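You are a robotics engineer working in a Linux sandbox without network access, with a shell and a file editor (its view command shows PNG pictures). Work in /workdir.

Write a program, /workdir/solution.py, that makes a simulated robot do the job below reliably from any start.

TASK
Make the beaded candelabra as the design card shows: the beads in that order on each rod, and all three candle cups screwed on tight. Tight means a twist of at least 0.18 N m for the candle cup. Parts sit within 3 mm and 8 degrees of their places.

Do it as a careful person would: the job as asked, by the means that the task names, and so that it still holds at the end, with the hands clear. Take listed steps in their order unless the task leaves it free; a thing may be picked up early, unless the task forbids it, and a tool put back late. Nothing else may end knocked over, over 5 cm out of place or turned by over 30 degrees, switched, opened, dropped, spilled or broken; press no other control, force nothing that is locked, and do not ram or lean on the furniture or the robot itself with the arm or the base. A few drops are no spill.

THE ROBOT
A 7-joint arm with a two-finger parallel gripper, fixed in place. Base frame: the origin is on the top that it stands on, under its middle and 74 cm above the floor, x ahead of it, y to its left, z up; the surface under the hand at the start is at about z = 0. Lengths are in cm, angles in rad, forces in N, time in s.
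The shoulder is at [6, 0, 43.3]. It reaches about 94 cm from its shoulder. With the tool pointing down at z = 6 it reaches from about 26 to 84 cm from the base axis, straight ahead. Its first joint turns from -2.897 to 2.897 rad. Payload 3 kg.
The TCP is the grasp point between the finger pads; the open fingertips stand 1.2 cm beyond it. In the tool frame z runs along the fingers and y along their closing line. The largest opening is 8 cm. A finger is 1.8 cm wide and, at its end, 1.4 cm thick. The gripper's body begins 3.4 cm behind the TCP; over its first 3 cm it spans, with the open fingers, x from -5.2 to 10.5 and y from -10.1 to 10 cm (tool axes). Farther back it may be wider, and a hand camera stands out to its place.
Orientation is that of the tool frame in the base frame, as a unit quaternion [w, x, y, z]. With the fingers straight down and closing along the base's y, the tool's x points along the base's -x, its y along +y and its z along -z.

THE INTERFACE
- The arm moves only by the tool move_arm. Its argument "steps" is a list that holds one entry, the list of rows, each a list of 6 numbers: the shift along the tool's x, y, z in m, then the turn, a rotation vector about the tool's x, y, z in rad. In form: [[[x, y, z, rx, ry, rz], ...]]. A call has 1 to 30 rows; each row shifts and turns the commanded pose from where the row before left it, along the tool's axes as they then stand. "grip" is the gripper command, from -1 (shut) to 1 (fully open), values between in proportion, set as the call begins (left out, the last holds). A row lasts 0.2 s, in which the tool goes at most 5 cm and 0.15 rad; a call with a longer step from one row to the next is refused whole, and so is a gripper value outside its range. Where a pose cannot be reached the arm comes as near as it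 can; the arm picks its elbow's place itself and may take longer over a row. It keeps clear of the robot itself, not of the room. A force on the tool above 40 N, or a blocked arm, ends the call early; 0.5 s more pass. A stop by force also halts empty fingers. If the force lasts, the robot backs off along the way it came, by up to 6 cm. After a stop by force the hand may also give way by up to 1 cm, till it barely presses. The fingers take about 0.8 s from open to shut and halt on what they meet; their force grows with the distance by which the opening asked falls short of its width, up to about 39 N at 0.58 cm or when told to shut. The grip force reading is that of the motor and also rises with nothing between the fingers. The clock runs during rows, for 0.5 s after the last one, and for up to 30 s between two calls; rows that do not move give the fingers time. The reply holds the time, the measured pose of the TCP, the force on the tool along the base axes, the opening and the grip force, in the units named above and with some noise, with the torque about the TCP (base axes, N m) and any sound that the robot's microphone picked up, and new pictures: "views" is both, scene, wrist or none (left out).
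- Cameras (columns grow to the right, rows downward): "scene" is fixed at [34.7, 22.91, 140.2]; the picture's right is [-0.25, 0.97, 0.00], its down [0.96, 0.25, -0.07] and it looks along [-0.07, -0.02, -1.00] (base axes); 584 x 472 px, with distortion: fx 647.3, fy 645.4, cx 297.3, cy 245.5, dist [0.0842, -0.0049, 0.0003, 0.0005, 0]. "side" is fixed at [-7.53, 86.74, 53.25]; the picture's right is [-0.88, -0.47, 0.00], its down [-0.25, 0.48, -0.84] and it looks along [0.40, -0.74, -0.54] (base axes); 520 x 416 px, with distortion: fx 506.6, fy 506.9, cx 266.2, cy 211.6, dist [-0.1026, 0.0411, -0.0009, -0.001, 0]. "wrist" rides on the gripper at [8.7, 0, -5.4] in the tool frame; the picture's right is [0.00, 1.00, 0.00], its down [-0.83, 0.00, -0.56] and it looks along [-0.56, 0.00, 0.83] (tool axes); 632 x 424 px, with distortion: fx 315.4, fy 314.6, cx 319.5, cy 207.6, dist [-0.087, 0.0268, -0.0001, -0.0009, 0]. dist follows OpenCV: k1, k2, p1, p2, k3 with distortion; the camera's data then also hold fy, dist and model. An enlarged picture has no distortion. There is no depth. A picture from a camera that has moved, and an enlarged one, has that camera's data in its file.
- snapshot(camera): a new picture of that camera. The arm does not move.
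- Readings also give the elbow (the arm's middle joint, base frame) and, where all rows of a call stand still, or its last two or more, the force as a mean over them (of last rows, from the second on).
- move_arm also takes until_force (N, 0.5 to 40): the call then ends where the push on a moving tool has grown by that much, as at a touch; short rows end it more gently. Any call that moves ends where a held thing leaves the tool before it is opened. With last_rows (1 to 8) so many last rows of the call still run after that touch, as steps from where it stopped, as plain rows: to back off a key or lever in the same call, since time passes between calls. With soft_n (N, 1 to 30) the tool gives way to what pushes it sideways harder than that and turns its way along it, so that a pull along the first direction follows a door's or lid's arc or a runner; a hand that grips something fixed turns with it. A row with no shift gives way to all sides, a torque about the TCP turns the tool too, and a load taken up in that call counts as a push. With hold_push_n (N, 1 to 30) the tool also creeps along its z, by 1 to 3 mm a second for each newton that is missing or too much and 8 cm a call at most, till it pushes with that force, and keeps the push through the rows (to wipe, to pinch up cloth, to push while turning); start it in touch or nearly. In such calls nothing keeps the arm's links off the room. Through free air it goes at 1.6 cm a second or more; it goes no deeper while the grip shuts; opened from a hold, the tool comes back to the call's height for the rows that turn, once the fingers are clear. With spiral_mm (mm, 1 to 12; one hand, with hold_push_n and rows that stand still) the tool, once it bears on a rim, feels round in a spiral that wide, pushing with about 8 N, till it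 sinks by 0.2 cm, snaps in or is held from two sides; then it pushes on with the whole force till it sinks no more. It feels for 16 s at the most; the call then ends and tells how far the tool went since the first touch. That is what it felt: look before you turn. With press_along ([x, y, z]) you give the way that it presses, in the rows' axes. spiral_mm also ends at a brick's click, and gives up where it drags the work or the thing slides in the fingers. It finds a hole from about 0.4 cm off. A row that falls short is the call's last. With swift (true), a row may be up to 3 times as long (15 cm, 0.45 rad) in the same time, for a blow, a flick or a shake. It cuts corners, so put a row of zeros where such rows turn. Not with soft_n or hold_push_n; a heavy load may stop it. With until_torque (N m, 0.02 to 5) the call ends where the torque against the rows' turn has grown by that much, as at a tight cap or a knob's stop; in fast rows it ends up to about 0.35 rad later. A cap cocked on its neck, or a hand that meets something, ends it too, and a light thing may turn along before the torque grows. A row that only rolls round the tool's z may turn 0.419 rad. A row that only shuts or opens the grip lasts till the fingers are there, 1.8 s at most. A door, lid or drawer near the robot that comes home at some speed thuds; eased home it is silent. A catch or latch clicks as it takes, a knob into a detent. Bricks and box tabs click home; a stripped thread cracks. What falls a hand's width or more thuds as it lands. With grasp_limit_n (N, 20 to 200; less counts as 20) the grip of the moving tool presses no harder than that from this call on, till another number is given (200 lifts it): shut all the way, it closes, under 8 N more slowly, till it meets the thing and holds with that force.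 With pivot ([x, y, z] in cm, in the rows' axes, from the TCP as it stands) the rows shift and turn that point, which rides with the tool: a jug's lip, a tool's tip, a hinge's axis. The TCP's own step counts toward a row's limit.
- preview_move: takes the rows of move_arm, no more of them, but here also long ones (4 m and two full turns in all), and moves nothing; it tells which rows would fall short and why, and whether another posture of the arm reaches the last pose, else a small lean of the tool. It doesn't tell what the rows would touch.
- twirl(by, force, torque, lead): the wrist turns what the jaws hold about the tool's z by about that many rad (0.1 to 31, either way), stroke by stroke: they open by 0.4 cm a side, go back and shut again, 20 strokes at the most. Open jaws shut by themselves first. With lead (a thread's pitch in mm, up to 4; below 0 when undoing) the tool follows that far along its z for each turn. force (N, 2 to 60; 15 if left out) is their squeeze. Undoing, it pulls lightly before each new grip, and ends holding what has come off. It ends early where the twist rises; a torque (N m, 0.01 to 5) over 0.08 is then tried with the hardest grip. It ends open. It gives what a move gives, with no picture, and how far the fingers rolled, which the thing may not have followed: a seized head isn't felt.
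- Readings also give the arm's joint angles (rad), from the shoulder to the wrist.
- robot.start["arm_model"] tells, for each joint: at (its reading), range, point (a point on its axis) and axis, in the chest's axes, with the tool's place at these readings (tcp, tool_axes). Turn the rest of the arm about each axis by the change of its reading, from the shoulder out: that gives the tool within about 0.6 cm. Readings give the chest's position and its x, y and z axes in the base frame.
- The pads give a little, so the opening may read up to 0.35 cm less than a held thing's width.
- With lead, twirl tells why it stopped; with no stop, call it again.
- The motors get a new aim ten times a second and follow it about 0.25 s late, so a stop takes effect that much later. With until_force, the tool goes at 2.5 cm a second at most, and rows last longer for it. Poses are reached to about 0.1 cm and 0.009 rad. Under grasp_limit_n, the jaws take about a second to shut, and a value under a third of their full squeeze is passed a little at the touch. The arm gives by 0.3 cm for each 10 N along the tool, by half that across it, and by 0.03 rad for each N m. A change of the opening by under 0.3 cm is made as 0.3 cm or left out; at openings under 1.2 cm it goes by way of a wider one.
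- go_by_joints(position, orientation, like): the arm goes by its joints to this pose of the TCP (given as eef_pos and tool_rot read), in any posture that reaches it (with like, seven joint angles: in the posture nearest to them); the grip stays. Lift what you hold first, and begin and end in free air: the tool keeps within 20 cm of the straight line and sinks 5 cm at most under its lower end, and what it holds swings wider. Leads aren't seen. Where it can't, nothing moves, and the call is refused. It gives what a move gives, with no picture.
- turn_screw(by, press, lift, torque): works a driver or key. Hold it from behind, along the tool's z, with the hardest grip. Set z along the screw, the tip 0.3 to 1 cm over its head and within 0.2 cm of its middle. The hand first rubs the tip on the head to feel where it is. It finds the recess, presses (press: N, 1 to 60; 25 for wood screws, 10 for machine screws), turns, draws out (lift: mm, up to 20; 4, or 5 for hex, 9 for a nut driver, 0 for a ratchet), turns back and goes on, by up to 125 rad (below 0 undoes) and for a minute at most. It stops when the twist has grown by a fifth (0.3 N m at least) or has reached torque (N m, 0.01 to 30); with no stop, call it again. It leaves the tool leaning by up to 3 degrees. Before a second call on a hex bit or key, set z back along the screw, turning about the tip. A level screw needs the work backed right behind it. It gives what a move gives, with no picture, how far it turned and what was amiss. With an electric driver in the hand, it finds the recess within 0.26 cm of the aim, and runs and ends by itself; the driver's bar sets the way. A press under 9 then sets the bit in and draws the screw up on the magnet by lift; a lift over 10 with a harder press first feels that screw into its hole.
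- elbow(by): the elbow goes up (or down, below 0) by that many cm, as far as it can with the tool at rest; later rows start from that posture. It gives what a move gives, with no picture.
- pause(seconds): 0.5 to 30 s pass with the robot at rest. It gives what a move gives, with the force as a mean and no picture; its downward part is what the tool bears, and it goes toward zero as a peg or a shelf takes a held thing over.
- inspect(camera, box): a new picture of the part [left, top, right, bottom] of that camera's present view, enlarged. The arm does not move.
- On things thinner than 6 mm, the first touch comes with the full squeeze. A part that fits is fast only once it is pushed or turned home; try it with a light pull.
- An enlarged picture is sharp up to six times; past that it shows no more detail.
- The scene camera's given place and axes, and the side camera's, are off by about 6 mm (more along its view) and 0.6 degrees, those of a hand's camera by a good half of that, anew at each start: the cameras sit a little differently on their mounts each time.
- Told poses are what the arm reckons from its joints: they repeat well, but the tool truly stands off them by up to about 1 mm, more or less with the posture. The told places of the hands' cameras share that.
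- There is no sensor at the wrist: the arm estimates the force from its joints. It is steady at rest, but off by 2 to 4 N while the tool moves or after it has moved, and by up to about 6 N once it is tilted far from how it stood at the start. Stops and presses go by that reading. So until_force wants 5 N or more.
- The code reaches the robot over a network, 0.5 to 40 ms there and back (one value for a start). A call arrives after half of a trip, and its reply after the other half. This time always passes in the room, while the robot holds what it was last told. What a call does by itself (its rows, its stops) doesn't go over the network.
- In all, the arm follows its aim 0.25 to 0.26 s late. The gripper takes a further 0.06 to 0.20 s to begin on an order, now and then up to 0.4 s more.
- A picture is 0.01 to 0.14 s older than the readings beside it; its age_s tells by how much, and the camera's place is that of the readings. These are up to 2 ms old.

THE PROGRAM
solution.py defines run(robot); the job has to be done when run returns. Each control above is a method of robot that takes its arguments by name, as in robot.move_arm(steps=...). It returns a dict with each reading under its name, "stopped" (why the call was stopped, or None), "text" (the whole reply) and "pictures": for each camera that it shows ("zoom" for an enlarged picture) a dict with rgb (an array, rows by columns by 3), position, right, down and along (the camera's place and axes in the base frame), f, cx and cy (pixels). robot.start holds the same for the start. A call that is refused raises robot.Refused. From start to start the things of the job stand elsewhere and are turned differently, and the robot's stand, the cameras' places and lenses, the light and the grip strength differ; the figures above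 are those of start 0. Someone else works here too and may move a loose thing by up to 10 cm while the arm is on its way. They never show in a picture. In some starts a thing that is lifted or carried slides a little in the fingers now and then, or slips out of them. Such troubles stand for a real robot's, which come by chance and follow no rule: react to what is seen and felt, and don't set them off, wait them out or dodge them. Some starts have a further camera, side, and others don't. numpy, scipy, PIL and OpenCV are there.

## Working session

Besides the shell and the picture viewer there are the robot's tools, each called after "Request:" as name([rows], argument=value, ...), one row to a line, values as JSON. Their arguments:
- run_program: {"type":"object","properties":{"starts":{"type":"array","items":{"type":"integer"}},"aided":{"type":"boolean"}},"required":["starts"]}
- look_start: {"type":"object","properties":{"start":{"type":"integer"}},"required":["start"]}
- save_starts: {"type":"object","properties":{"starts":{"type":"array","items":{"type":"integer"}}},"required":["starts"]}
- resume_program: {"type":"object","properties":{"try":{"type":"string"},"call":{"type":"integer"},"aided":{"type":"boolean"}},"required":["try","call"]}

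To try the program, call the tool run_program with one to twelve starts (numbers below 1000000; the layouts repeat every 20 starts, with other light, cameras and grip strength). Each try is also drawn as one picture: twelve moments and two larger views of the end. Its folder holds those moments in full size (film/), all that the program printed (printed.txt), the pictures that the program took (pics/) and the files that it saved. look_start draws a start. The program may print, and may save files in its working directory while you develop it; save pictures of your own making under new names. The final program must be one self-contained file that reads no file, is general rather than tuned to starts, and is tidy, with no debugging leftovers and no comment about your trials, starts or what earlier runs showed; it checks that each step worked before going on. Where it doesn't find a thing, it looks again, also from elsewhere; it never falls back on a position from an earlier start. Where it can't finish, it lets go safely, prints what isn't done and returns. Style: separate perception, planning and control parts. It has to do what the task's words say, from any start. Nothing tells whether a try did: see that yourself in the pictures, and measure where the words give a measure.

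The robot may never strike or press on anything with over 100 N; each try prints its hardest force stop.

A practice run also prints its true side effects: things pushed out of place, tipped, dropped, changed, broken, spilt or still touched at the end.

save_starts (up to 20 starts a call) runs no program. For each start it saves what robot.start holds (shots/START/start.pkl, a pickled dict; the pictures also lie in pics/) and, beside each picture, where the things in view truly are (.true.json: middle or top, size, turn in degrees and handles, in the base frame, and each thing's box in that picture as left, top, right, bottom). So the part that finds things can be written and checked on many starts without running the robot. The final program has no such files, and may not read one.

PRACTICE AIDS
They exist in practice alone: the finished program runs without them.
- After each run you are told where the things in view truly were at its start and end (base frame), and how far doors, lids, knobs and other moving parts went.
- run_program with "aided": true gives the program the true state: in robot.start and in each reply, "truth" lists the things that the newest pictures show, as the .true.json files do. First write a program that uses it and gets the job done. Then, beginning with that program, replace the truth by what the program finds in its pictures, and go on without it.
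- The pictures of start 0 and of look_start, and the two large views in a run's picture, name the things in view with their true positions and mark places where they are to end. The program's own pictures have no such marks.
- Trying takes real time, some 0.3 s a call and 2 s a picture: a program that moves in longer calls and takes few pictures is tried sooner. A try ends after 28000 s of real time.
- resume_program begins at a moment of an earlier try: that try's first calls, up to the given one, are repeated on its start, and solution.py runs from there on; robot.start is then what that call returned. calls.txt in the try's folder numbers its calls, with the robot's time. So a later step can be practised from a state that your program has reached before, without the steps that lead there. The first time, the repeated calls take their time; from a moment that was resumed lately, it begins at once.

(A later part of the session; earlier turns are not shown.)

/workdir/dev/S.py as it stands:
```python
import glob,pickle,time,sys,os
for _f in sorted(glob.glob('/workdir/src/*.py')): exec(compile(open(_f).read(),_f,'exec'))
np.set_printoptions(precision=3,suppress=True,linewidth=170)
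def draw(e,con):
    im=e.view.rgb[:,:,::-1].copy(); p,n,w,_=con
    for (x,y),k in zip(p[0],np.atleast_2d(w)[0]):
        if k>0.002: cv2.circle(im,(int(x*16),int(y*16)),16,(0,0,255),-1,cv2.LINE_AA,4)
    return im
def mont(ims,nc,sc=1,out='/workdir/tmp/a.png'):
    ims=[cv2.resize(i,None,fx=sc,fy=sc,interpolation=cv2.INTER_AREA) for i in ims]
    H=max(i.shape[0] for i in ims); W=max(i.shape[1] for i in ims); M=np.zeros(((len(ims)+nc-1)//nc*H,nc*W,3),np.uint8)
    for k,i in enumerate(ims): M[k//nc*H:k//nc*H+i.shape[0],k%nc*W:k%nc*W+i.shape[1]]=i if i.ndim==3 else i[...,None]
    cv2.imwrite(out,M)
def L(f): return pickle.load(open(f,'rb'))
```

```bash
cd /workdir && cat src/50_plans.py src/60_arm.py
```

```text
BEAD_PITCHES = np.radians([-36, -24, -12, -6, 0, 6, 12, 24, 36])    # how the tool may lean against a hole
CUP_PITCHES = np.radians([-18, -12, -6, 0, 6, 12, 18])
OPENING_MARGIN = 0.45
HALF_STROKE = 0.55                      # how far the hand turns either way while it screws a cup on
ROD_VIEWS = np.array([[0, -3.0, 7.5], [0, 1.5, 5.5]])       # where the camera sights a tip, in the tool frame


def pitches_for(kind):
    return CUP_PITCHES if kind == "cup" else BEAD_PITCHES


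@dataclass
class Hold:
    """How a part sits between the fingers, in the tool frame. The axis points toward the wrist."""
    kind: str
    centre: np.ndarray
    axis: np.ndarray

    @property
    def threadable(self):
        return angle_between(self.axis, -TOOL_Z) < pitches_for(self.kind)[-1] + 0.12 and abs(self.axis[1]) < 0.35

    @property
    def mouth(self):
        """The lower end of its hole."""
        return self.centre - SHAPES[self.kind].below * self.axis

    @staticmethod
    def pitched(kind, pitch):
        return Hold(kind, 0.7 * TOOL_Z, np.array([np.sin(pitch), 0, -np.cos(pitch)]))

    @staticmethod
    def of(kind, pose, centre, axis):
        axis = axis @ pose.axes
        return Hold(kind, pose.to_tool(centre), -axis if kind != "cup" and axis[2] > 0 else axis)


@dataclass
class Plan:
    """A pose to come down to from above, and the joint angles with which to set out."""
    pose: Pose
    joints: np.ndarray = None
    cost: float = 0.0


def crowding(room, least, ample):
    """A cost that grows from nothing at ample room and is infinite below the least."""
    return np.where(room < least, np.inf, 3 * ramp(room, ample, least) ** 2)


def posture_costs(world, joints):
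    """How awkward rows of joint angles are."""
    margin = np.minimum(joints - JOINT_LOW, JOINT_HIGH - joints)
    return (crowding(margin, 0.02, np.array([0.3, 0.3, 0.3, 0.1, 0.3, 0.2, 0.8])).sum(1) / 2
            + crowding(world.link_room(joints), -1.0, 3.0) + 1.5 * crowding(shoulder_room(joints), 0.0, 3.5)
            + crowding(forward_kinematics(joints).elbows[:, 2], 35, 60)
            + 0.35 * np.abs(joints[:, 2]) + 0.2 * np.abs(joints[:, 4]))


def choose_posture(world, pose, now, refused, height):
    """The best joint angles above a pose from which the arm can sink to it, and their cost."""
    low, high = inverse_kinematics(pose), inverse_kinematics(pose.raised_to(max(height, world.transit_height)))
    if not len(low) or not len(high):
        return None, np.inf
    change = np.abs(high[:, None] - low)[..., [0, 2, 4, 5, 6]].sum(-1)
    costs = np.min(posture_costs(world, low) + 0.2 * change + np.where(change > 3.5, np.inf, 0), 1)
    costs += 0.5 * posture_costs(world, high) + 0.04 * np.abs(high - now).sum(1)
    for plan in refused:
        if plan.joints is not None and np.linalg.norm(plan.pose.position - pose.position) < 4:
            costs += 1.5 * ramp(np.abs(high - plan.joints)[:, :5].max(1), 1.0, 0.3)
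    return high[np.argmin(costs)], costs.min()


def best_plan(world, positions, axes, costs, opening, target, now, refused, height=0.0):
    """The cheapest of many poses, counting the room for the hand and the posture of the arm."""
    for plan in refused:
        near = np.linalg.norm(positions - plan.pose.position, axis=1) < 3
        costs = costs + near * ramp(turn_between(axes, plan.pose.axes), 0.6, 0.15) * (4 if plan.joints is None else 0.7)
    order = np.argsort(costs)
    best, postures, bound = Plan(None, None, np.inf), {}, np.inf
    for batch in np.array_split(order, np.arange(300, len(order), 300)):
        if not costs[batch[0]] < bound:
            break
        beside, below, by_edge = world.finger_room(positions[batch], axes[batch], opening, target)
        totals = costs[batch] + crowding(beside, 0.08, 0.9) + 0.15 * crowding(below, 0.08, 0.5) + 2 * (by_edge < 0)
        batch, totals = batch[totals < bound], totals[totals < bound]
        if len(batch):
            totals += crowding(world.body_room(positions[batch], axes[batch]), 0.3, 2.2)
        for i in np.argsort(totals):
            if not totals[i] < bound:
                break
            pose = Pose(positions[batch[i]], axes[batch[i]])
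            key = np.rint(np.append(pose.axes * 6, pose.position / 4)).astype(int).tobytes()
            if key not in postures:
                postures[key] = choose_posture(world, pose, now, refused, height)
            joints, cost = postures[key]
            if totals[i] + cost < best.cost:
                best = Plan(pose, joints, totals[i] + cost)
            bound = best.cost - 0.3 - 0.7 * min(min(c for _, c in postures.values()), 3)
    return best if best.pose else None


def grasp_frames(part):
    """Tool axes that close on a part across its hole or, where it lies on its side, any way."""
    level = unit(np.cross(part.axis, UP)) if part.axis[2] < 0.9995 else TOOL_X
    spin = np.radians(np.arange(0, 360, 5))
    closing = turn(np.outer(spin, part.axis)) @ level
    if part.kind in ("teal", "green") and part.axis[2] < 0.9:
        closing = np.concatenate([closing, turn(np.outer(spin[::2], UP)) @ level])
    if part.kind == "blue" and part.axis[2] < 0.35:
        closing = np.concatenate([closing, [part.axis, -part.axis]])
    closing = closing[np.abs(closing[:, 2]) < 0.45]
    steepest = unit(closing * closing[:, 2:] - UP)
    along_hole = np.arctan2(np.cross(steepest, closing) @ part.axis, -steepest @ part.axis)
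    leans = np.column_stack([np.tile(np.radians(np.arange(-55, 56, 5)), (len(closing), 1)), along_hole])[..., None]
    z = np.cos(leans) * steepest[:, None] + np.sin(leans) * np.cross(closing, steepest)[:, None]
    y = np.broadcast_to(closing[:, None], z.shape)
    frames = np.stack([np.cross(y, z), y, z], -1).reshape(-1, 3, 3)
    return frames[frames[:, 2, 2] < -0.5]


def grasp_opening(kind):
    return 2 * (max(SHAPES[kind].radius, SHAPES[kind].above) + OPENING_MARGIN)


def plan_grasp(world, part, onward, now, refused, like=None):
    """The best way to grip a part: at best so that it can be threaded at once, at the costs `onward`."""
    shape, axes, pitches = SHAPES[part.kind], grasp_frames(part), pitches_for(part.kind)
    held = part.axis @ axes
    if part.kind != "cup":
        held *= -np.sign(held[:, 2:] + 1e-9)
    pitch, skew = np.arctan2(held[:, 0], -held[:, 2]), np.abs(held[:, 1])
    direct = (np.abs(pitch) < pitches[-1] + 0.05) & (skew < 0.1)
    rights_itself = (pitch > np.radians(-42)) & (pitch < np.radians(66)) & (skew < 0.25)
    detour = np.where(rights_itself, 4, 9) if part.axis[2] < 0.9995 else 7
    costs = np.where(direct, np.interp(pitch, pitches, onward - onward.min()), detour) + 5 * np.minimum(pitch ** 2, 0.5)
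    costs += 1.5 * (1 + axes[:, 2, 2]) + 8 * axes[:, 2, 1] ** 2
    costs += ramp(pitch, -0.15, -0.5) * direct      # leaning that way hides the hole from the camera
    if like:
        costs += np.minimum(4 * turn_between(axes, like.axes), 1.5)
    if part.kind == "cup":
        contacts = np.zeros((1, 3))
        costs[np.abs(pitch) > 0.55] = np.inf
    else:
        depths = [d for d in (0.35, 0.6, 0.75, 0.85, 0.95) if d + shape.above > 1.25]
        contacts = np.array([[x, 0, z] for x in (0, -0.3, 0.3, -0.55, 0.55) for z in depths])
    positions = part.centre + 0.6 * part.axis * (part.kind == "cup") - np.einsum("nij,cj->nci", axes, contacts)
    costs = costs[:, None] + 5 * contacts[:, 0] ** 2 + 0.6 * (contacts[:, 2] - contacts[:, 2].min())
    costs += 3 * (contacts[:, 2] > 0.9)
    plans = (best_plan(world.with_slack(slack), positions.reshape(-1, 3), np.repeat(axes, len(contacts), 0),
                       costs.ravel(), grasp_opening(part.kind), part, now, refused) for slack in (0, 0.8, 2, 4))
    return next(filter(None, plans), None)


def all_round(axes, step):
    """Tool axes turned about the upright in steps of so many degrees."""
    return (turn(np.outer(np.radians(np.arange(0, 360, step)), UP))[:, None] @ axes).reshape(-1, 3, 3)


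def leaning(pitches):
    return DOWN @ turn(np.outer(pitches, TOOL_Y))


def plan_look(world, point, now, refused):
    """A pose at the height of transit in which the tool points at a place."""
    axes = all_round(leaning(np.radians([0, 15, -15, 30, -30])), 20)
    positions = point + axes[..., 2] * (world.transit_height + 1 - point[2]) / axes[:, 2:, 2]
    return best_plan(world.with_slack(2), positions, axes, 10 * (1 + axes[:, 2, 2]), 4.0, None, now, refused)


def upright_frames(hold, step):
    """Tool axes, all the way round, with which a held part stands upright."""
    return all_round(DOWN @ turn_onto(hold.axis, -TOOL_Z), step)


def sweep_costs(world, positions, axes):
    """The cost of the room that the hand has at both ends of a screwing stroke."""
    return sum(crowding(world.body_room(positions, turn(side * 1.1 * HALF_STROKE * UP) @ axes), 0.3, 2.2) / 2
               for side in (-1, 1))


def plan_threading(world, rod, hold, now, refused):
    """The pose in which to let go of a part on a rod."""
    deepest = min(rod.bare - 0.15, 2.6) if hold.kind != "cup" else rod.bare
    depths = np.array([d for d in (deepest, 1.8, 1.1) if d <= deepest])
    axes = upright_frames(hold, 7.5)
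    positions = (rod.tip - axes @ hold.mouth)[:, None] - depths[:, None] * UP
    costs = np.tile(0.6 * (deepest - depths), len(axes))
    for tip in ROD_VIEWS:
        costs += np.repeat(crowding(world.body_room(rod.tip - axes @ tip, axes), 0.3, 1.5), len(depths))
    positions, axes = positions.reshape(-1, 3), np.repeat(axes, len(depths), 0)
    if hold.kind == "cup":
        costs += sweep_costs(world, positions, axes)
    return best_plan(world, positions, axes, costs, grasp_opening(hold.kind), rod, now, refused,
                     rod.tip[2] + ROD_VIEWS[0, 2])


def onward_costs(world, rod, now, refused):
    """For each pitch at which the rod's next part may be held: the cost of threading it."""
    kind = rod.top_part.kind
    plans = [plan_threading(world, rod, Hold.pitched(kind, pitch), now, refused) for pitch in pitches_for(kind)]
    return np.array([min(plan.cost, 25.0) if plan else 25.0 for plan in plans])


def plan_turning(world, rod, grip, now, refused):
    """The pose about which the hand turns to screw a cup on."""
    axes = all_round(leaning(CUP_PITCHES), 10)
    positions = np.tile(rod.top_part.centre + grip.height * UP, (len(axes), 1))
    costs = 30 * (1 + axes[:, 2, 2]) + sweep_costs(world, positions, axes)
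    return best_plan(world, positions, axes, costs, grip.opening, rod, now, refused)


def free_spots(world, near, count):
    """Level places with room round them, the best first."""
    xy = GRID[::8, ::8].reshape(-1, 2)
    xy = xy[world.floor(xy, 3.0) == world.floor(xy, -3.0)]
    spots = np.column_stack([xy, world.floor(xy)])
    ring = np.concatenate([r * spread_directions(24)[:12] for r in (1.0, 4.0, 8.0)]) + UP
    reach = np.linalg.norm(xy - SHOULDER[:2], axis=1)
    costs = (3 * np.mean(ramp(world.distance(spots[:, None] + ring), 4, 0), 1) + 3 * ramp(np.abs(reach - 44), 8, 30)
             + crowding(world.distance(spots + UP), 3.0, 4.0) + 0.015 * np.linalg.norm(xy - near[:2], axis=1)
             + 0.7 * (spots[:, 2] == 0) + 9 * (spots[:, 2] > MAT_TOP))
    chosen = []
    while len(chosen) < count and costs.min() < np.inf:
        chosen.append((spots[np.argmin(costs)], costs.min()))
        costs[np.linalg.norm(spots - chosen[-1][0], axis=1) < 5] = np.inf
    return chosen


def plan_set_down(world, hold, near, now, refused):
    """The pose in which to put a part on a free spot, so that it stands upright if it can."""
    frames = np.concatenate([all_round(leaning(np.radians(np.arange(-30, 56, 2.5))), 15), upright_frames(hold, 15)])
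    upness = (frames @ hold.axis)[:, 2]
    tilt = np.arccos(np.minimum(upness if hold.kind == "cup" else np.abs(upness), 1))
    costs = np.where(tilt < 0.38, 25 * tilt ** 2, 9 + 4 * np.abs(np.pi / 2 - tilt)) + (1 + frames[:, 2, 2])
    fingertips = (finger_points(3.0) @ np.swapaxes(frames, 1, 2))[..., 2].min(1)
    offsets = -frames @ hold.centre
    offsets[:, 2] = np.maximum(offsets[:, 2] + SHAPES[hold.kind].depth(upness), 0.12 - fingertips)
    spots = free_spots(world, near, 6)
    if not spots:
        return None
    return best_plan(world, np.concatenate([spot + offsets for spot, _ in spots]), np.tile(frames, (len(spots), 1, 1)),
                     np.concatenate([costs + cost for _, cost in spots]), grasp_opening(hold.kind), None, now, refused)


def path_clearance(world, positions, axes):
    """The least room that the hand and a load in it have along a path."""
    return np.min([world.body_room(positions, axes), *world.finger_room(positions, axes, 4.0),
                   world.distance(positions + 2 * axes[..., 2])])


def nearest_posture(pose, like):
    joints = inverse_kinematics(pose, 240)
    return joints[np.argmin(np.sum((joints - like) ** 2, 1))] if len(joints) else None


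def joint_path(stops, step):
    """Joint angles from the first stop through the others, with no joint turning more than a step between two."""
    return np.concatenate([np.linspace(a, b, int(np.abs(b - a).max() / step) + 2)[1:] for a, b in zip(stops, stops[1:])])


def plan_transit(world, start, now, goal, joints):
    """The poses above start and goal between which the joints can turn freely, and the angles on the way."""
    best = None
    for rise, unfold in ((0, 0), (0, 0.25), (3, 0), (3, 0.45), (6, 0), (6, 0.25), (10, 0), (14, 0), (18, 0)):
        ends = start.raised_to(world.transit_height + rise), goal.raised_to(world.transit_height + rise)
        first, last = nearest_posture(ends[0], now), nearest_posture(ends[1], joints)
        if first is None or last is None:
            continue
        stops = [(first + last) / 2 - unfold * np.eye(7)[3]] * bool(unfold) + [last]
        path = joint_path([first, *stops], 0.1)
        positions, axes = forward_kinematics(path)[:2]
        over_base = world.base.outside(positions[:, :2]) < 18
        room = min(path_clearance(world, positions, axes), world.link_room(path).min() + 1.5,
                   shoulder_room(path).min() + 0.5,
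                   np.min(positions[over_base, 2] - world.transit_height + 3.5, initial=9))
        if best is None or room > best[0] + 0.3:
            best = room, *ends, stops
        if room > 2.4:
            break
    return best[1:] if best else (start.raised_to(world.transit_height), goal, [joints])


def survey_poses():
    """Two arcs of places from which the hand camera sees the whole table."""
    arcs = [(a, 22, 0, 14) for a in range(-80, 101, 15)] + [(a, 46, np.pi, 19) for a in range(100, -81, -20)]
    for azimuth, reach, facing, pitch in arcs:
        heading = turn(UP * np.radians(azimuth))
        axes = heading @ turn(UP * facing) @ turn(TOOL_Y * np.radians(pitch)) @ DOWN
        yield Pose(SHOULDER + heading @ [reach, 0, -1.3] - axes @ CAMERA_PLACE, axes)


# ======================================================================================
# Control
# ======================================================================================

STILL = [0.0] * 6
FAST_TURN = 0.145       # rad a row
TOUCH_N, BUMP_N, STRAIN_N = 6, 9, 14
LIGHT_GRIP_N, HARD_GRIP_N = 20, 200


class Setback(Exception):
    """A step did not work. The job goes on after a fresh look at the table."""


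class Arm:
    """The robot's controls in terms of poses. Rows start from the commanded pose, kept in `aim`."""

    def __init__(self, robot):
        self.robot, self.reading = robot, robot.start
        self.aim, self.shut = self.pose, False

    @property
    def pose(self):
        turned = Rotation.from_quat(np.roll(self.reading["tool_rot"], -1))
        return Pose(np.array(self.reading["eef_pos"], float), turned.as_matrix())

    @property
    def joints(self):
        return np.array(self.reading["joint angles"], float)

    @property
    def holding(self):
        return self.shut and self.reading["finger_gap"] > 0.5

    def run(self, rows, **options):
        try:
            self.reading = self.robot.move_arm(steps=[rows], **options)
        except self.robot.Refused as refusal:
            raise Setback(f"a move was refused: {refusal}") from refusal
        return not self.reading["stopped"]

    @staticmethod
    def rows(start, goal, step, angle=0.1):
        shift = goal.position - start.position
        spin = Rotation.from_matrix(start.axes.T @ goal.axes).as_rotvec()
        count = int(max(1, np.ceil(np.linalg.norm(shift) / step), np.ceil(np.linalg.norm(spin) / angle)))
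        return [[*map(float, shift @ start.axes @ turn(spin * i / count) / count / 100), *map(float, spin / count)]
                for i in range(count)]

    def can_reach(self, *poses):
        """Whether straight moves lead through these poses."""
        rows = [row for a, b in zip((self.aim, *poses), poses) for row in self.rows(a, b, 20)]
        return len(rows) <= 30 and "would fall short" not in self.robot.preview_move(steps=[rows])

    def move(self, goal, step=3.0, angle=0.1, **options):
        """Goes straight to a pose, by `step` cm and `angle` rad a row. Tells whether it got there."""
        start, rows = self.aim, self.rows(self.aim, goal, step, angle)
        arrived = all(self.run(rows[i:i + 30], **options) for i in range(0, len(rows), 30))
        if not arrived:
            way = unit(goal.position - start.position)
            on_line = start.moved(way * ((self.pose.position - start.position) @ way))
            goal = on_line if "row's line" in self.reading["stopped"] else self.pose
        self.take_aim(goal)
        return arrived

    def take_aim(self, expected):
        pose = self.pose
        near = np.linalg.norm(pose.position - expected.position) < 0.35
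        self.aim = expected if near and turn_between(pose.axes, expected.axes) < 0.03 else pose

    def creep(self, goal, way, halts):
        """Comes up to a pose from the side `way`, taking out the arm's own error at each halt."""
        correction = np.zeros(3)
        for distance in halts:
            wanted = goal.moved(distance * way)
            if not self.move(wanted.moved(correction), 0.5 if distance > 1.0 else 0.2, until_force=TOUCH_N):
                return False
            correction = self.aim.position - self.pose.position
        return True

    def swing(self, goal, stops):
        """Goes to a pose by turning the joints evenly from stop to stop. Tells whether it got there."""
        path = joint_path([self.joints, *stops], 0.8)
        poses = [*map(Pose, *forward_kinematics(path)[:2])][:-1] + [goal]
        for pose, like in zip(poses, path):
            try:
                self.reading = self.robot.go_by_joints(
                    position=pose.position.tolist(), like=like.tolist(),
                    orientation=np.roll(Rotation.from_matrix(pose.axes).as_quat(), 1).tolist())
            except self.robot.Refused:
                return False
            self.take_aim(pose)
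            if self.reading["stopped"]:
                return False
        return True

    def settle(self):
        self.run([STILL])

    def open(self, opening):
        self.shut = False
        self.run([STILL], grip=float(min(opening / 4 - 1, 1)))

    def close(self, force=LIGHT_GRIP_N):
        self.shut = True
        self.run([STILL], grip=-1, grasp_limit_n=force)

    def screw(self, angle, **options):
        """Turns along the thread. Returns how far it got."""
        start = self.aim
        goal = start.spun(angle).moved(-angle * THREAD_PITCH / (2 * np.pi) * UP)
        self.move(goal, angle=FAST_TURN, until_force=STRAIN_N, **options)
        return turn_between(start.axes, self.aim.axes)

    def twist_after(self, angle):
        """Turns a short step along the thread and reads the twist."""
        self.screw(angle)
        return self.reading["moment"][2]

    def wring(self, angle, torque, idle):
        """Turns in short steps till the twist is that much over its idle reading. Returns the most it met."""
        twists, most = [0.0] * 4, 0.0
        for _ in range(int(angle / 0.07)):
            twists.append(self.twist_after(0.07) - idle)
            most = max(most, np.mean(twists[-4:]))
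            if self.reading["stopped"]:
                return 0.0
            if most > torque:
                break
        return most


class Camera:
    """The hand camera, with its colours and its mount as learnt from the first pictures."""

    def __init__(self, arm):
        self.arm, self.palette, self.mount = arm, None, np.zeros(6)
        self.last = self.last_pose = None

    def picture(self):
        self.arm.settle()
        self.last, self.last_pose = self.arm.robot.snapshot(camera="wrist")["pictures"]["wrist"], self.arm.pose
        return self.last

    def box(self, point, radius):
        """The part of the present view that shows a ball, or None if it is out of view."""
        view, point = View(self.last, self.mount), self.last_pose.to_base(self.arm.pose.to_tool(point))
        if view.depth(point) < 0.6 * np.linalg.norm(point - view.origin):
            return None
        pixel, half = view.project(point), max(radius * view.focal[0] / view.depth(point), 35)
        size, halves = np.array(view.rgb.shape[1::-1]) - 1, np.array([1.5, 1]) * half
        if np.any(pixel < 0.6 * half) or np.any(pixel > size - 0.6 * half):
            return None
        corner = np.clip(pixel - halves, 0, np.maximum(size - 2 * halves, 0))
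        return [*corner.tolist(), *np.minimum(corner + 2 * halves, size).tolist()]

    def zoom(self, point, radius, kind=None):
        """An enlarged picture of a place, made ready for fitting."""
        self.arm.settle()
        box = self.box(point, radius)
        if box is None:
            raise Setback("the place to look at is out of view")
        view = View(self.arm.robot.inspect(camera="wrist", box=box)["pictures"]["zoom"], self.mount)
        return Evidence(view, point, self.palette.classes(view.rgb)[kind] if kind else None)
```

```bash
cd /workdir && cat src/70_job.py
```

```text
ALL_AXES = spread_directions(500)
SURE_SPOT, SURE_PART, SURE_STACKED, SURE_ROD = 0.45, 0.8, 1.0, 0.2      # least scores at which a thing counts as seen
PROBES = 0.13 * np.array([[0, 0, 0], [1, 0, 0], [-1, 0, 0], [0, 1, 0], [0, -1, 0]])     # where to feel for a hole
SEAT_TORQUE, LEAST_TORQUE, AIMED_TORQUE = 0.2, 0.3, 0.36        # in N m; 0.18 counts as tight
FULL_TURN = 2 * np.pi * CUP_TRAVEL / THREAD_PITCH
MOST_SETBACKS, MOST_STROKES = 16, 45


class Job:
    def __init__(self, robot):
        self.arm = Arm(robot)
        self.camera = Camera(self.arm)
        self.world = self.hold = self.plan = None
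        self.rods = [Rod(name, design, np.array([0, 0, tip]))
                     for name, design, tip in zip(("first outer", "middle", "second outer"), DESIGN, ROD_TIPS)]
        self.trouble = []       # places where a part was not found or not got
        self.refused = []       # plans that have failed; without joint angles where the pose itself was at fault
        self.unchecked = None   # a rod that may have got a part which has not been seen on it

    # ---------------------------------------------------------------- the order of work

    def work(self):
        """Beads first, then cups; the outer rods before the middle one, which is taller."""
        rods = [self.rods[i] for i in (0, 2, 1)]
        for _ in range(MOST_SETBACKS):
            try:
                self.let_go()
                self.survey()
                if self.unchecked:
                    self.count_top_part(self.unchecked)
                    self.unchecked = None
                for rod in rods:
                    while rod.beads < len(rod.design):
                        self.add_part(rod)
                for rod in rods:
                    if not rod.has_cup:
                        self.add_part(rod)
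                    if not rod.tight:
                        self.tighten(rod)
                return
            except (Setback, ValueError) as setback:
                print("Setback:", setback)
                self.give_up_plan()

    def left_to_do(self):
        for rod in self.rods:
            if rod.beads < len(rod.design):
                yield f"the {rod.name} rod lacks the beads {', '.join(rod.design[rod.beads:])}"
            if not rod.tight:
                yield f"the cup of the {rod.name} rod is not {'tight' if rod.has_cup else 'on'}"

    def let_go(self):
        """Puts down what is held and lifts the empty hand clear."""
        for _ in range(3):
            if self.arm.holding and self.hold:
                try:
                    self.set_down()
                except (Setback, ValueError) as setback:
                    print("Setback:", setback)
                    self.give_up_plan()
        if self.arm.shut:
            self.arm.open(self.arm.reading["finger_gap"] + 1)
        self.hold = None
        self.arm.move(self.arm.aim.raised_to(ROD_TIPS[1] + 7))
        self.leave_shoulder()
        self.arm.move(self.arm.aim.raised_to(30))

    # ---------------------------------------------------------------- getting about

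    def check_hold(self):
        if self.hold and not self.arm.holding:
            kind, self.hold = self.hold.kind, None
            raise Setback(f"the {kind} part has left the fingers")

    def go(self, pose):
        """A straight move through free air, which feels its way where it is low."""
        low = min(pose.position[2], self.arm.aim.position[2]) < self.world.transit_height - 0.5
        arrived = self.arm.move(pose, 2.0, **({"until_force": BUMP_N} if low else {}))
        self.check_hold()
        if not arrived:
            raise Setback("the hand was stopped on its way: " + self.arm.reading["stopped"])

    def lift(self, height=0.0):
        """Goes straight up to the height of transit, feeling its way at first."""
        self.go(self.arm.aim.moved(2.5 * UP))
        self.arm.move(self.arm.aim.raised_to(max(height, self.world.transit_height)))
        self.check_hold()

    def leave_shoulder(self):
        """Moves a lifted hand outward if the wrist is so near the shoulder that the joints may not turn freely."""
        if shoulder_room(self.arm.joints[None])[0] < 1.5:
            outward = unit((self.arm.aim.position - SHOULDER) * [1, 1, 0])
            self.arm.move(self.arm.aim.moved(3 * outward), until_force=BUMP_N)

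    def come_to(self, plan, pose):
        """Brings the hand to a pose from which a plan's pose is in reach. Tells whether it could."""
        arm = self.arm
        if np.linalg.norm((pose.position - arm.aim.position)[:2]) < 10 and turn_between(pose.axes, arm.aim.axes) < 0.45:
            share = np.linspace(0, 1, 8)[1:, None]
            spin = Rotation.from_matrix(arm.aim.axes.T @ pose.axes).as_rotvec()
            room = path_clearance(self.world, arm.aim.position + share * (pose.position - arm.aim.position),
                                  arm.aim.axes @ turn(share * spin))
            if room > 0.3 and arm.can_reach(pose, plan.pose):
                self.go(pose)
                return True
        first, last, stops = plan_transit(self.world, arm.aim, arm.joints, pose, plan.joints)
        arm.move(first)
        self.leave_shoulder()
        self.check_hold()
        arrived = arm.swing(last, stops)
        self.check_hold()
        if not arrived or not arm.can_reach(pose, plan.pose):
            return False
        self.go(pose)
        return True

    def approach(self, planner, station):
        """Plans and goes to the plan's station; plans anew where the arm cannot follow. Returns the pose planned."""
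        for _ in range(8):
            self.plan = planner(self.arm.joints, self.refused)
            if self.plan is None:
                break
            if self.come_to(self.plan, station(self.plan.pose)):
                return self.plan.pose
            self.refused.append(self.plan)
        return None

    def give_up_plan(self):
        """Makes the planner shun the pose that it chose last."""
        if self.plan:
            self.refused.append(Plan(self.plan.pose))

    def look_at(self, point, radius, kind):
        """An enlarged picture from where the hand is or, if the place is out of its view, from above."""
        if self.camera.box(point, radius) is None:
            self.approach(partial(plan_look, self.world, point), lambda pose: pose)
        return self.camera.zoom(point, radius, kind)

    # ---------------------------------------------------------------- finding things

    def survey(self):
        """Looks over the whole table and makes a new model of it."""
        self.arm.open(8)
        pictures = []
        for pose in survey_poses():
            joints = inverse_kinematics(pose)
            if self.arm.swing(pose, [joints[np.argmin(np.abs(joints[:, [2, 4]]).sum(1))]]):
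                pictures.append(self.camera.picture())
        if len(pictures) < 10:
            raise Setback("the arm could not look over the table")
        self.world = self.interpret(pictures)

    def interpret(self, pictures):
        camera = self.camera
        camera.palette = Palette([p["rgb"] for p in pictures])
        camera.mount, points = calibrate(pictures, camera.palette)
        survey = Survey([View(p, camera.mount) for p in pictures], camera.palette)
        felts = find_slabs(survey, FELT_SIZE, MAT_TOP, 2)
        base, = find_slabs(survey, BASE_SIZE, BASE_TOP, 1, felts)
        if self.world and base.along @ self.world.base.along < 0:
            base.yaw += np.pi
        for rod, place in zip(self.rods, ROD_PLACES):
            rod.tip[:2] = base.centre + place * base.along
        card = find_card(points)
        parts = self.likely_parts(find_parts(survey, base, felts, card))
        mats = [replace(felt, size=MAT_SIZE) for felt in felts]
        return World(base, mats, card, map_clutter(survey, [base, *felts], parts, card), parts, self.rods)

    def troubles_at(self, part):
        return sum(np.linalg.norm((part.centre - place)[:2]) < 1.5 for place in self.trouble)

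    def likely_parts(self, spots):
        """The clear spots, and as many doubtful ones as it takes to make up the numbers."""
        wanted = [kind for rod in self.rods for kind in rod.design[rod.beads:] + ("cup",) * (not rod.has_cup)]
        parts = []
        for spot in spots:
            lacking = sum(p.kind == spot.kind for p in parts) < wanted.count(spot.kind)
            if spot.score > SURE_SPOT or lacking and not self.troubles_at(spot):
                parts.append(spot)
        return parts

    def examine(self, part, evidence):
        """Takes one more close picture of a part and finds its pose on the last two."""
        span = 0.4 if evidence else 0.9
        evidence.append(self.look_at(part.centre, SHAPES[part.kind].widest + span + 0.5, part.kind))
        fit = fit_part(part.kind, evidence[-2:], part.centre, ALL_AXES[:None if part.kind == "cup" else 250], span)
        if fit.score < SURE_PART:
            raise Setback(f"the {part.kind} part is not where it was")
        part.centre, part.axis = fit.centre, fit.axis if part.kind == "cup" else fit.axis * np.sign(fit.axis[2])
        upright = angle_between(part.axis, UP) < 0.12
        if upright:
            part.axis = UP
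        (low, high), seen = self.world.resting_heights(part), part.centre[2]
        if seen < high + 0.35:
            height = (low if seen < (low + high) / 2 else high) if upright else np.clip(seen, low, high)
            part.centre = triangulate(fit.sightings, height)

    def examine_hold(self):
        """Finds how the held part sits now."""
        hold, pose = self.hold, self.arm.pose
        centre, axis = pose.to_base(hold.centre), pose.axes @ hold.axis
        evidence = [self.camera.zoom(centre, SHAPES[hold.kind].widest + 0.9, hold.kind)]
        self.check_hold()
        fit = fit_part(hold.kind, evidence, centre, ALL_AXES[angle_between(ALL_AXES, axis) < 1.6], 0.6, axis)
        if fit.score < SURE_PART:
            raise Setback(f"the {hold.kind} part cannot be made out between the fingers")
        self.hold = Hold.of(hold.kind, self.arm.pose, fit.centre_near(centre), fit.axis)

    def find_tip(self, rod, axes):
        """A rod's tip as sighted from two sides, or None if it does not stand out from there."""
        sightings = []
        for view, span in zip(ROD_VIEWS, (0.7, 0.35)):
            if sightings:
                self.go(Pose(rod.tip - axes @ view, axes))
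            sighting, score = fit_rod(self.camera.zoom(rod.tip - 0.6 * UP, span + 1.1), rod, span)
            if score < SURE_ROD:
                return None
            sightings.append(sighting)
            tip = triangulate(sightings, rod.tip[2], 1.0)
            rod.tip[:2] = tip[:2]
        return tip

    # ---------------------------------------------------------------- taking and leaving

    def fetch(self, rod):
        """Ends holding the rod's next part so that it can go on the rod."""
        kind = rod.top_part.kind
        parts = [p for p in self.world.parts if p.kind == kind]
        if not parts:
            raise Setback(f"no {kind} part is to be seen")
        part = min(parts, key=lambda p: 30 * self.troubles_at(p) + self.world.base.outside(p.centre[:2]))
        onward = onward_costs(self.world, rod, self.arm.joints, self.refused)
        for last_chance in (False, False, False, False, True):
            try:
                self.pick(part, onward)
            except Setback:
                self.trouble.append(part.centre)
                raise
            self.examine_hold()
            if self.hold.threadable:
                plan = plan_threading(self.world, rod, self.hold, self.arm.joints, self.refused)
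                if plan and (last_chance or plan.cost < onward.min() + 6):
                    return
            part = self.set_down()
        raise Setback(f"the {kind} part cannot be held so that it goes on the {rod.name} rod")

    def study(self, part, onward):
        """Looks at a part from high and from low, and ends just above the grasp that it returns."""
        world, evidence = self.world, []

        def first_plan(now, refused):
            return plan_grasp(world, part, onward, now, refused) or plan_look(world, part.centre, now, refused)

        def next_plan(now, refused):
            return plan_grasp(world, part, onward, now, refused, self.arm.aim)

        self.approach(first_plan, lambda pose: pose.drawn_back_to(world.transit_height))
        self.examine(part, evidence)
        for _ in range(4):
            if not self.approach(next_plan, lambda pose: pose.moved(4.5 * UP)):
                break
            self.examine(part, evidence)
            plan = next_plan(self.arm.joints, self.refused)
            if plan and turn_between(plan.pose.axes, self.arm.aim.axes) < 0.2:
                return plan.pose
        raise Setback(f"there is no way to grip the {part.kind} part")

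    def pick(self, part, onward):
        arm = self.arm
        for _ in range(3):
            arm.open(grasp_opening(part.kind))
            grasp = self.study(part, onward)
            closing = grasp.axes[:, 1]
            way = unit(UP - closing * closing[2])
            if not arm.creep(grasp, way, (3.2, 1.1, 0.0)):
                arm.move(arm.aim.moved(0.1 * way))
            hold = Hold.of(part.kind, arm.pose, part.centre, part.axis)
            if np.linalg.norm(arm.pose.position - grasp.position) < 0.5 and hold.centre[2] < FINGER_REACH - 0.12:
                arm.close()
                hold.centre[1] = 0
                arm.move(arm.aim.moved(1.5 * way), 0.5)
                if arm.holding:
                    self.hold = hold
                    self.world.parts.remove(part)
                    self.lift()
                    return
                arm.open(grasp_opening(part.kind))
            self.give_up_plan()
            arm.move(arm.aim.moved(4 * way))
        raise Setback(f"the fingers do not get hold of the {part.kind} part")

    def set_down(self):
        """Puts the held part on a free spot and returns it as a loose part."""
        arm, hold = self.arm, self.hold
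        place = self.approach(partial(plan_set_down, self.world, hold, arm.aim.position),
                              lambda pose: pose.moved(3 * UP))
        if place is None:
            raise Setback(f"there is no way to put the {hold.kind} part down")
        arm.creep(place, UP, (1.1, 0.0))
        self.check_hold()
        centre = arm.pose.to_base(hold.centre)
        part = Part(hold.kind, np.append(centre[:2], self.world.floor(centre) + SHAPES[hold.kind].below))
        self.release(hold.kind)
        self.world.parts.append(part)
        return part

    def release(self, kind, height=0.0):
        self.arm.open(grasp_opening(kind) + 0.3)
        self.hold = None
        self.lift(height)

    # ---------------------------------------------------------------- at the rods

    def line_up(self, rod):
        """Measures the rod and the held part. Returns the pose with the hole on the tip, and the depth to go."""
        for _ in range(4):
            end = self.approach(partial(plan_threading, self.world, rod, self.hold),
                                lambda pose: Pose(rod.tip - pose.axes @ ROD_VIEWS[0], pose.axes))
            if end is None:
                raise Setback(f"there is no way to reach the {rod.name} rod")
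            depth, tip = rod.tip[2] - end.to_base(self.hold.mouth)[2], self.find_tip(rod, end.axes)
            if tip is None:
                self.give_up_plan()
                continue
            self.examine_hold()
            if not self.hold.threadable:
                raise Setback(f"the {self.hold.kind} part has turned in the fingers")
            if angle_between(end.axes @ self.hold.axis, UP) < 0.12:
                axes = turn_onto(end.axes @ self.hold.axis, UP) @ end.axes
                return Pose(tip - axes @ self.hold.mouth, axes), depth
        raise Setback(f"the {self.hold.kind} part cannot be lined up with the {rod.name} rod")

    def put_on_rod(self, rod):
        """Lowers the held part till the rod is so deep in its hole that it stays on."""
        arm, enough = self.arm, 0.3 if self.hold.kind == "cup" else 0.5
        for _ in range(3):
            onto, depth = self.line_up(rod)
            for probe in PROBES @ onto.axes.T * [1, 1, 0]:
                self.go(onto.moved(probe + 2.5 * UP))
                arm.creep(onto.moved(probe), UP, (1.5, 0.5, -depth))
                self.check_hold()
                if onto.position[2] - arm.pose.position[2] > enough:
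                    return
            self.go(arm.aim.moved(4 * UP))
            self.give_up_plan()
        raise Setback(f"the {self.hold.kind} part does not go on the {rod.name} rod")

    def see_top_part(self, rod):
        """The rod's next bead, or its cup, if it is seen upright in its place."""
        part = rod.top_part
        fit = fit_part(part.kind, [self.look_at(part.centre, SHAPES[part.kind].widest + 0.8, part.kind)],
                       part.centre, UP[None], 0.5)
        if fit.score > SURE_STACKED and abs(fit.centre[2] - part.centre[2]) < 0.7:
            return Part(part.kind, triangulate(fit.sightings, part.centre[2]), fit.score, fit.axis)
        return None

    def count_top_part(self, rod):
        part = self.see_top_part(rod)
        if part and part.kind == "cup":
            rod.has_cup = True
        elif part:
            rod.beads += 1
        return bool(part)

    def add_part(self, rod):
        """Threads the rod's next bead or, after the last, starts its cup on the thread."""
        kind = rod.top_part.kind
        self.fetch(rod)
        self.unchecked = rod
        self.put_on_rod(rod)
        if kind == "cup":
            self.hold, self.unchecked, rod.has_cup = None, None, True
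            rod.turned += self.arm.screw(HALF_STROKE)
        self.release(kind, rod.tip[2] + 6)
        if kind != "cup" and not self.count_top_part(rod):
            raise Setback(f"the {kind} bead is not to be seen on the {rod.name} rod")
        self.unchecked = None
        self.refused = [plan for plan in self.refused if plan.joints is not None][-6:]

    # ---------------------------------------------------------------- screwing the cups on

    def reach_cup(self, rod):
        """Lowers the open fingers round the rod's cup. Returns the grip and the pose about which they turn."""
        arm = self.arm
        for grip in [BY_RIM] * 3 * bool(rod.seated) + [BY_SOCKET] * 5:      # the rim gives more leverage
            arm.open(grip.opening + 0.3)
            pose = self.approach(partial(plan_turning, self.world, rod, grip), lambda pose: pose.moved(4.5 * UP))
            if pose is None:
                continue
            cup = self.see_top_part(rod)
            if cup is None:
                rod.has_cup, rod.seated, self.unchecked = False, False, rod
                raise Setback(f"the cup is not to be seen on the {rod.name} rod")
            rod.tip[:2] = cup.centre[:2]
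            middle = Pose(cup.centre + grip.height * UP, pose.axes)
            if arm.can_reach(middle, *self.stroke(middle)) and arm.creep(middle, UP, (3.0, 0.0)):
                return grip, arm.aim
            self.refused.append(self.plan)
            self.lift()
        raise Setback(f"there is no room to turn the {rod.name} cup")

    @staticmethod
    def stroke(middle):
        return middle.spun(-HALF_STROKE), middle.spun(HALF_STROKE)

    def turn_cup(self, rod, grip, middle):
        """One stroke: with a light grip till the cup meets the beads, then with the hardest."""
        arm, (first, last) = self.arm, self.stroke(middle)
        arm.move(first, angle=FAST_TURN, until_force=BUMP_N)
        idle = np.mean([arm.twist_after(0.03) for _ in range(5)]) if rod.seated else None
        start, pull = arm.aim, -arm.pose.position
        arm.close(HARD_GRIP_N if rod.seated else LIGHT_GRIP_N)
        pull += arm.pose.position
        if not arm.holding:
            raise Setback(f"the {rod.name} cup is not between the fingers")
        if rod.seated:
            twist = arm.wring(turn_between(start.axes, last.axes), AIMED_TORQUE, idle)
            rod.stiff_strokes += twist > SEAT_TORQUE
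            rod.tight = twist > LEAST_TORQUE or rod.stiff_strokes > 3       # a weak grip slips short of the aim
        else:
            arm.screw(turn_between(start.axes, last.axes), until_torque=SEAT_TORQUE)
        rod.turned += turn_between(start.axes, arm.aim.axes)
        rod.seated |= rod.turned > FULL_TURN - (4 if "torque" in (arm.reading["stopped"] or "") else 0)
        pull += arm.pose.position
        arm.open(grip.opening)
        middle.position[:2] += 0.6 * (pull - arm.pose.position)[:2]     # the cup draws the hand onto its axis

    def tighten(self, rod):
        arm, middle = self.arm, None
        for _ in range(MOST_STROKES):
            if middle is None:
                (grip, middle), posture, seated = self.reach_cup(rod), arm.joints, rod.seated
            self.turn_cup(rod, grip, middle)
            drifted = np.abs(arm.joints - posture)[:6].max() > 0.8
            if rod.tight:
                self.lift(rod.tip[2] + 7)
                return
            if rod.seated != seated or drifted or not arm.can_reach(*self.stroke(middle)):
                self.go(arm.aim.moved(3.5 * UP))
                middle = None
        raise Setback(f"the {rod.name} cup does not get tight")


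def run(robot):
    job = Job(robot)
    job.work()
    job.let_go()
    undone = list(job.left_to_do())
    print("Not done: " + "; ".join(undone) if undone else "The candelabra is complete.")
```

```bash
cd /workdir && cat dev/debug.py; cat dev/digest.py; cat dev/t12.py; cat dev/worlds.py
```

```text
# ---- development only ----
import pickle, time, functools, traceback
np.set_printoptions(precision=2, suppress=True, linewidth=200)
DBG = dict(n=0, calls=0, job=None)
def say(*a):
    j = DBG['job']; print('[%d %.0fs]' % (DBG['calls'], j.arm.reading['clock']), *a)
def wrap(owner, name, after=None, before=None):
    f = owner[name] if isinstance(owner, dict) else getattr(owner, name)
    def g(*a, **k):
        pre = before(*a, **k) if before else None
        t = time.process_time(); r = f(*a, **k); DBG['dt'] = time.process_time() - t; DBG['pre'] = pre
        if after: after(r, *a, **k)
        return r
    if isinstance(owner, dict): owner[name] = g
    else: setattr(owner, name, g)
G = globals()
def keep(tag, **d):
    DBG['n'] += 1; name = 'd%03d_%s.pkl' % (DBG['n'], tag); pickle.dump(d, open(name, 'wb')); return name[:4]
def pack(e):
    v = e.view; return dict(origin=v.origin, axes=v.axes, focal=v.focal, centre=v.centre, png=cv2.imencode('.jpg', v.rgb, [1, 97, cv2.IMWRITE_JPEG_SAMPLING_FACTOR, 0x111111])[1])
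def _fit(r, kind, ev, guess, axes, span, likely=None):
    j = DBG['job']
    n = keep('fit', kind=kind, views=[pack(e) for e in ev], guess=guess, axes=axes, span=span, cast=j.camera.palette.cast, centre=r.centre, axis=r.axis, sightings=r.sightings, pose=(j.arm.pose.position, j.arm.pose.axes), held=j.arm.holding, gap=j.arm.reading['finger_gap'], score=r.score)
    say(n, 'fit', kind, 'n%d' % len(ev), 'c', r.centre, 'd', r.centre - guess, 'ax', r.axis, 'sc %.2f' % r.score, '%.1fs' % DBG['dt'])
wrap(G, 'fit_part', _fit)
def _rod(r, e, rod, span):
    n = keep('rod', views=[pack(e)], tip=rod.tip.copy(), beads=rod.beads, design=rod.design, span=span, found=r[0][1])
    say(n, 'rod', triangulate([r[0]], rod.tip[2], 1.), 'sc %.2f' % r[1], 'free', triangulate([DBG.get('ls', r[0]), r[0]], None, 1.) if span < .5 else ''); DBG['ls'] = r[0]
wrap(G, 'fit_rod', _rod)
def _plan(name):
    def h(r, world, *a, **k):
        if DBG.get('quiet'): return
        if r is None: say(name, 'NONE', '%.1fs' % DBG['dt']); return
        A = r.pose.axes
        say(name, r.pose.position, 'yaw %.0f pitch %.0f roll %.0f' % tuple(np.degrees([np.arctan2(-A[0, 1], A[1, 1]), np.arcsin(A[2, 0]), np.arcsin(A[2, 1])])), 'cost %.1f' % r.cost, 'q', r.joints.round(1), '%.1fs' % DBG['dt'])
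    wrap(G, name, h)
for _n in ('plan_grasp', 'plan_threading', 'plan_set_down', 'plan_look', 'plan_turning'): _plan(_n)
def _hold(r, j):
    say('hold', j.hold.centre, j.hold.axis, 'was', DBG['pre'].centre, DBG['pre'].axis, 'gap', j.arm.reading['finger_gap'])
wrap(Job, 'examine_hold', _hold, lambda j: j.hold)
def _creep(r, arm, goal, way, halts):
    say('creep', r, 'left', arm.pose.position - goal.position, 'of %.2f' % halts[-1], 'F', arm.reading['ft_force'], 'tilt %.3f' % turn_between(arm.pose.axes, goal.axes))
wrap(Arm, 'creep', _creep)
wrap(Job, 'turn_cup', lambda r, j, rod, g, m: say('stroke %.1f' % rod.turned, rod.seated, rod.tight, m.position, j.arm.joints.round(1), 'F', DBG.get('F')))
wrap(Arm, 'screw', lambda r, arm, *a, **k: DBG.update(F=(arm.reading['ft_force'], arm.reading['moment'][2], arm.reading['gripper_force'], (arm.reading['stopped'] or '')[17:35])))
wrap(Arm, 'twist_after', lambda r, arm, a: DBG.setdefault('tw', []).append(r))
wrap(Arm, 'wring', lambda r, arm, a, t, idle: (say('WRING %.2f' % r, 'idle %.2f' % idle, np.array(DBG['tw']) - idle), DBG['tw'].clear()))
wrap(Job, 'fetch', before=lambda j, rod: say('==== fetch', rod.top_part.kind, rod.name))
wrap(G, 'onward_costs', lambda r, *a: (DBG.update(quiet=0), say('onward', r.round(1))), lambda *a: DBG.update(quiet=1))
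def _int(r, j, pics):
    say('base', r.base.centre, '%.1f' % np.degrees(r.base.yaw), 'sc %.2f' % r.base.score, 'mount', j.camera.mount, ' '.join('%s(%.0f,%.0f)%.2f' % (p.kind, *p.centre[:2], p.score) for p in r.parts), '%.1fs' % DBG['dt'])
wrap(Job, 'interpret', _int, lambda j, pics: keep('survey', pics=[dict(p) for p in pics]))
class Spy:
    def __init__(s, r): s.r = r; s.start = r.start; s.Refused = r.Refused
    def __getattr__(s, n):
        def f(**k):
            try: r = getattr(s.r, n)(**k)
            except s.r.Refused as e:
                DBG['calls'] += 1; say('REFUSED', n, str(e)[:200]); raise
            DBG['calls'] += 1
            odd = [t for t in r['text'].split('\n') if not t.startswith(('clock', 'eef_pos', 'tool_rot', 'ft_force', 'moment', 'finger_gap', 'gripper_force', 'joint', 'elbow', 'chest', 'mean force', 'every row', 'fingers rolled', 'strokes', 'stops so far', 'hardest press'))]
            if n not in ('snapshot', 'inspect', 'twirl') and odd and 'changed by as much' not in odd[0] and 'torque grew' not in odd[0]: say('!!', n, r.get('eef_pos'), r.get('ft_force'), r.get('finger_gap'), [o[:230] for o in odd])
            return r
        return f
wrap(Job, '__init__', lambda r, j, robot: DBG.update(job=j))
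_print = print
def print(*a):
    if a[0] == 'Setback:':
        _print('[%d %.0fs]' % (DBG['calls'], DBG['job'].arm.reading['clock']), end=' ')
        if not isinstance(a[1], Setback): _print(traceback.format_exc())
    _print(*a)
_run = run
def run(robot):
    try: _run(Spy(robot))
    except Exception: print(traceback.format_exc())
    print(' ' * 2000 + 'END')
import sys, re, glob, collections
for d in sys.argv[1:]:
  for f in sorted(glob.glob(f'/workdir/runs/{d}*/printed.txt')):
    L = [l.rstrip() for l in open(f) if l.strip()]
    print('=====', f.split('/')[-2], len(L))
    seen = collections.OrderedDict()
    for l in L:
        m = re.match(r'\[(\d+) (\d+)s\] (.*)', l)
        if not m:
            if 'Error' in l: print(l[:200])
            continue
        c, t, s = m.groups()
        if s.startswith('Setback'): key = s[:110]
        elif s.startswith('REFUSED'): key = s[:60]
        elif s.startswith('!!'):
            key = '!! ' + re.sub(r'[\d.]+', '#', s[s.index("['") if "['" in s else s.index('["'):])[:70]
            if 'hardest press' in s: key = '!! ' + re.search(r'hardest press[^\']*', s).group(0)
        elif 'NONE' in s: key = s.split()[0] + ' NONE'
        elif s.startswith('plan_set_down'): key = 'set_down'
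        else: continue
        seen.setdefault(key, []).append(c)
    for k, v in seen.items(): print('  ', k, 'x%d' % len(v), '@', ' '.join(v[:5]))
    print('   wring', ' '.join(re.search(r'WRING (\S+)', l).group(1) for l in L if 'WRING' in l), '| tight at', ' '.join(re.search(r'stroke (\S+)', l).group(1) for l in L if re.search(r'stroke \S+ True True', l)))
import sys, pickle, glob, numpy as np, cv2
sys.path.insert(0,'/workdir')
from solution import *
np.set_printoptions(precision=2,suppress=True,linewidth=200)
class R:
    start=dict(tool_rot=[0,0,1,0],eef_pos=[0,0,0])
def world_of(run,k=0):
    j=Job(R); d=pickle.load(open(sorted(glob.glob(f'/workdir/runs/{run}/d*_survey.pkl'))[k],'rb')); j.world=j.interpret(d['pics']); return j
def load(run,n): return pickle.load(open(glob.glob(f'/workdir/runs/{run}/d{n:03d}_*.pkl')[0],'rb'))
if __name__=='__main__':
  for n in (119,122,126,129,132,135):
    d=load('023_start21',n); print(n,Pose(*d['pose']).to_tool(d['views'][0]['origin']),Pose(*d['pose']).to_tool(d['centre']))
  out=[]
  for run,ns in (('023_start24',(2,3,7)),('023_start20',(126,127,128))):
    j=world_of(run)
    for n in ns:
        d=load(run,n); v=d['views'][-1]; im=cv2.imdecode(v['png'],1)[...,::-1].copy()
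        for m in j.world.mats:
            s=np.array([-m.along[1],m.along[0]])
            for z,col in ((0.8,(0,0,255)),(0,(0,255,0))):
                t=np.linspace(-1,1,200)[:,None]
                P=np.concatenate([m.centre+10.2*(a*e+t*b) for a,b in((m.along,s),(s,m.along)) for e in (1,-1)])
                q=(np.column_stack([P,np.full(len(P),z)])-v['origin'])@v['axes']; q=q[q[:,2]>1]
                for px in q[:,:2]/q[:,2:]*v['focal']+v['centre']:
                    if np.abs(px).max()<3000: cv2.circle(im,tuple(int(x) for x in px),2,col,-1)
        out.append(cv2.resize(im,(400,268),interpolation=cv2.INTER_AREA))
  cv2.imwrite('/workdir/tmp/a.png',np.vstack([np.hstack(out[:3]),np.hstack(out[3:])]))
  j=world_of('023_start28'); w=j.world
  pose=Pose(np.array([53.47,-14.63,3.89]),turn(UP*np.radians(-30))@turn(TOOL_Y*np.radians(-22))@DOWN)
  for sg in (1,-1):
    pose=Pose(pose.position,turn(UP*np.radians(-30))@turn(TOOL_Y*np.radians(22*sg))@DOWN); q=nearest_posture(pose,np.array([0.1,0.3,-0.4,2.6,0,-0.2,0.3]))
    print(np.degrees(np.arcsin(pose.axes[2,0])),q,w.link_room(q[None]),[x[0] for x in forward_kinematics(q[None])][2:],w.card.distance(forward_kinematics(q[None])[3]))
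  print(vars(w.card))
from S import *
from multiprocessing import Pool
def pics(s):
    if s in (0,2,4,6,8,13,15,17): return [v for v in L(f'../runs/004_start{s}/survey.pkl') if v['cam']=='wrist']
    return L('../runs/%s_start%d/d001_survey.pkl'%('009' if s==5 else '011',s))['pics']
class R: start=L('../shots/4/start.pkl')
def make(s):
    j=Job(R); keep={}
    g=sys.modules["S"].__dict__; mc=g['map_clutter']
    def spy(sv,*a):
        keep['c']=mc(sv,*a); 
        acc=np.zeros(GRID.shape[:2]+(3,),np.float32); cnt=np.zeros(GRID.shape[:2],np.float32)+1e-6
        for v in sv.views:
            px,sh=sv.plane(v,0.8); w=sh*(v.origin[2]**2/(np.sum((GRID-v.origin[:2])**2,-1)+v.origin[2]**2))**12
            acc+=cv2.remap(v.rgb,px,None,cv2.INTER_LINEAR)*w[...,None]; cnt+=w
        keep['o']=(acc/cnt[...,None]).astype(np.uint8); return keep['c']
    g['map_clutter']=spy
    w=j.interpret(pics(s)); g['map_clutter']=mc
    pickle.dump(dict(base=w.base,mats=w.mats,card=w.card,clutter=keep['c'],parts=w.parts,rods=w.rods,ortho=keep['o'],mount=j.camera.mount),open(f'/workdir/tmp/w{s}.pkl','wb'))
if __name__=='__main__':
    cv2.setNumThreads(1)
    with Pool(os.cpu_count()) as p: p.map(make,[int(a) for a in sys.argv[1:]] or range(20))
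```

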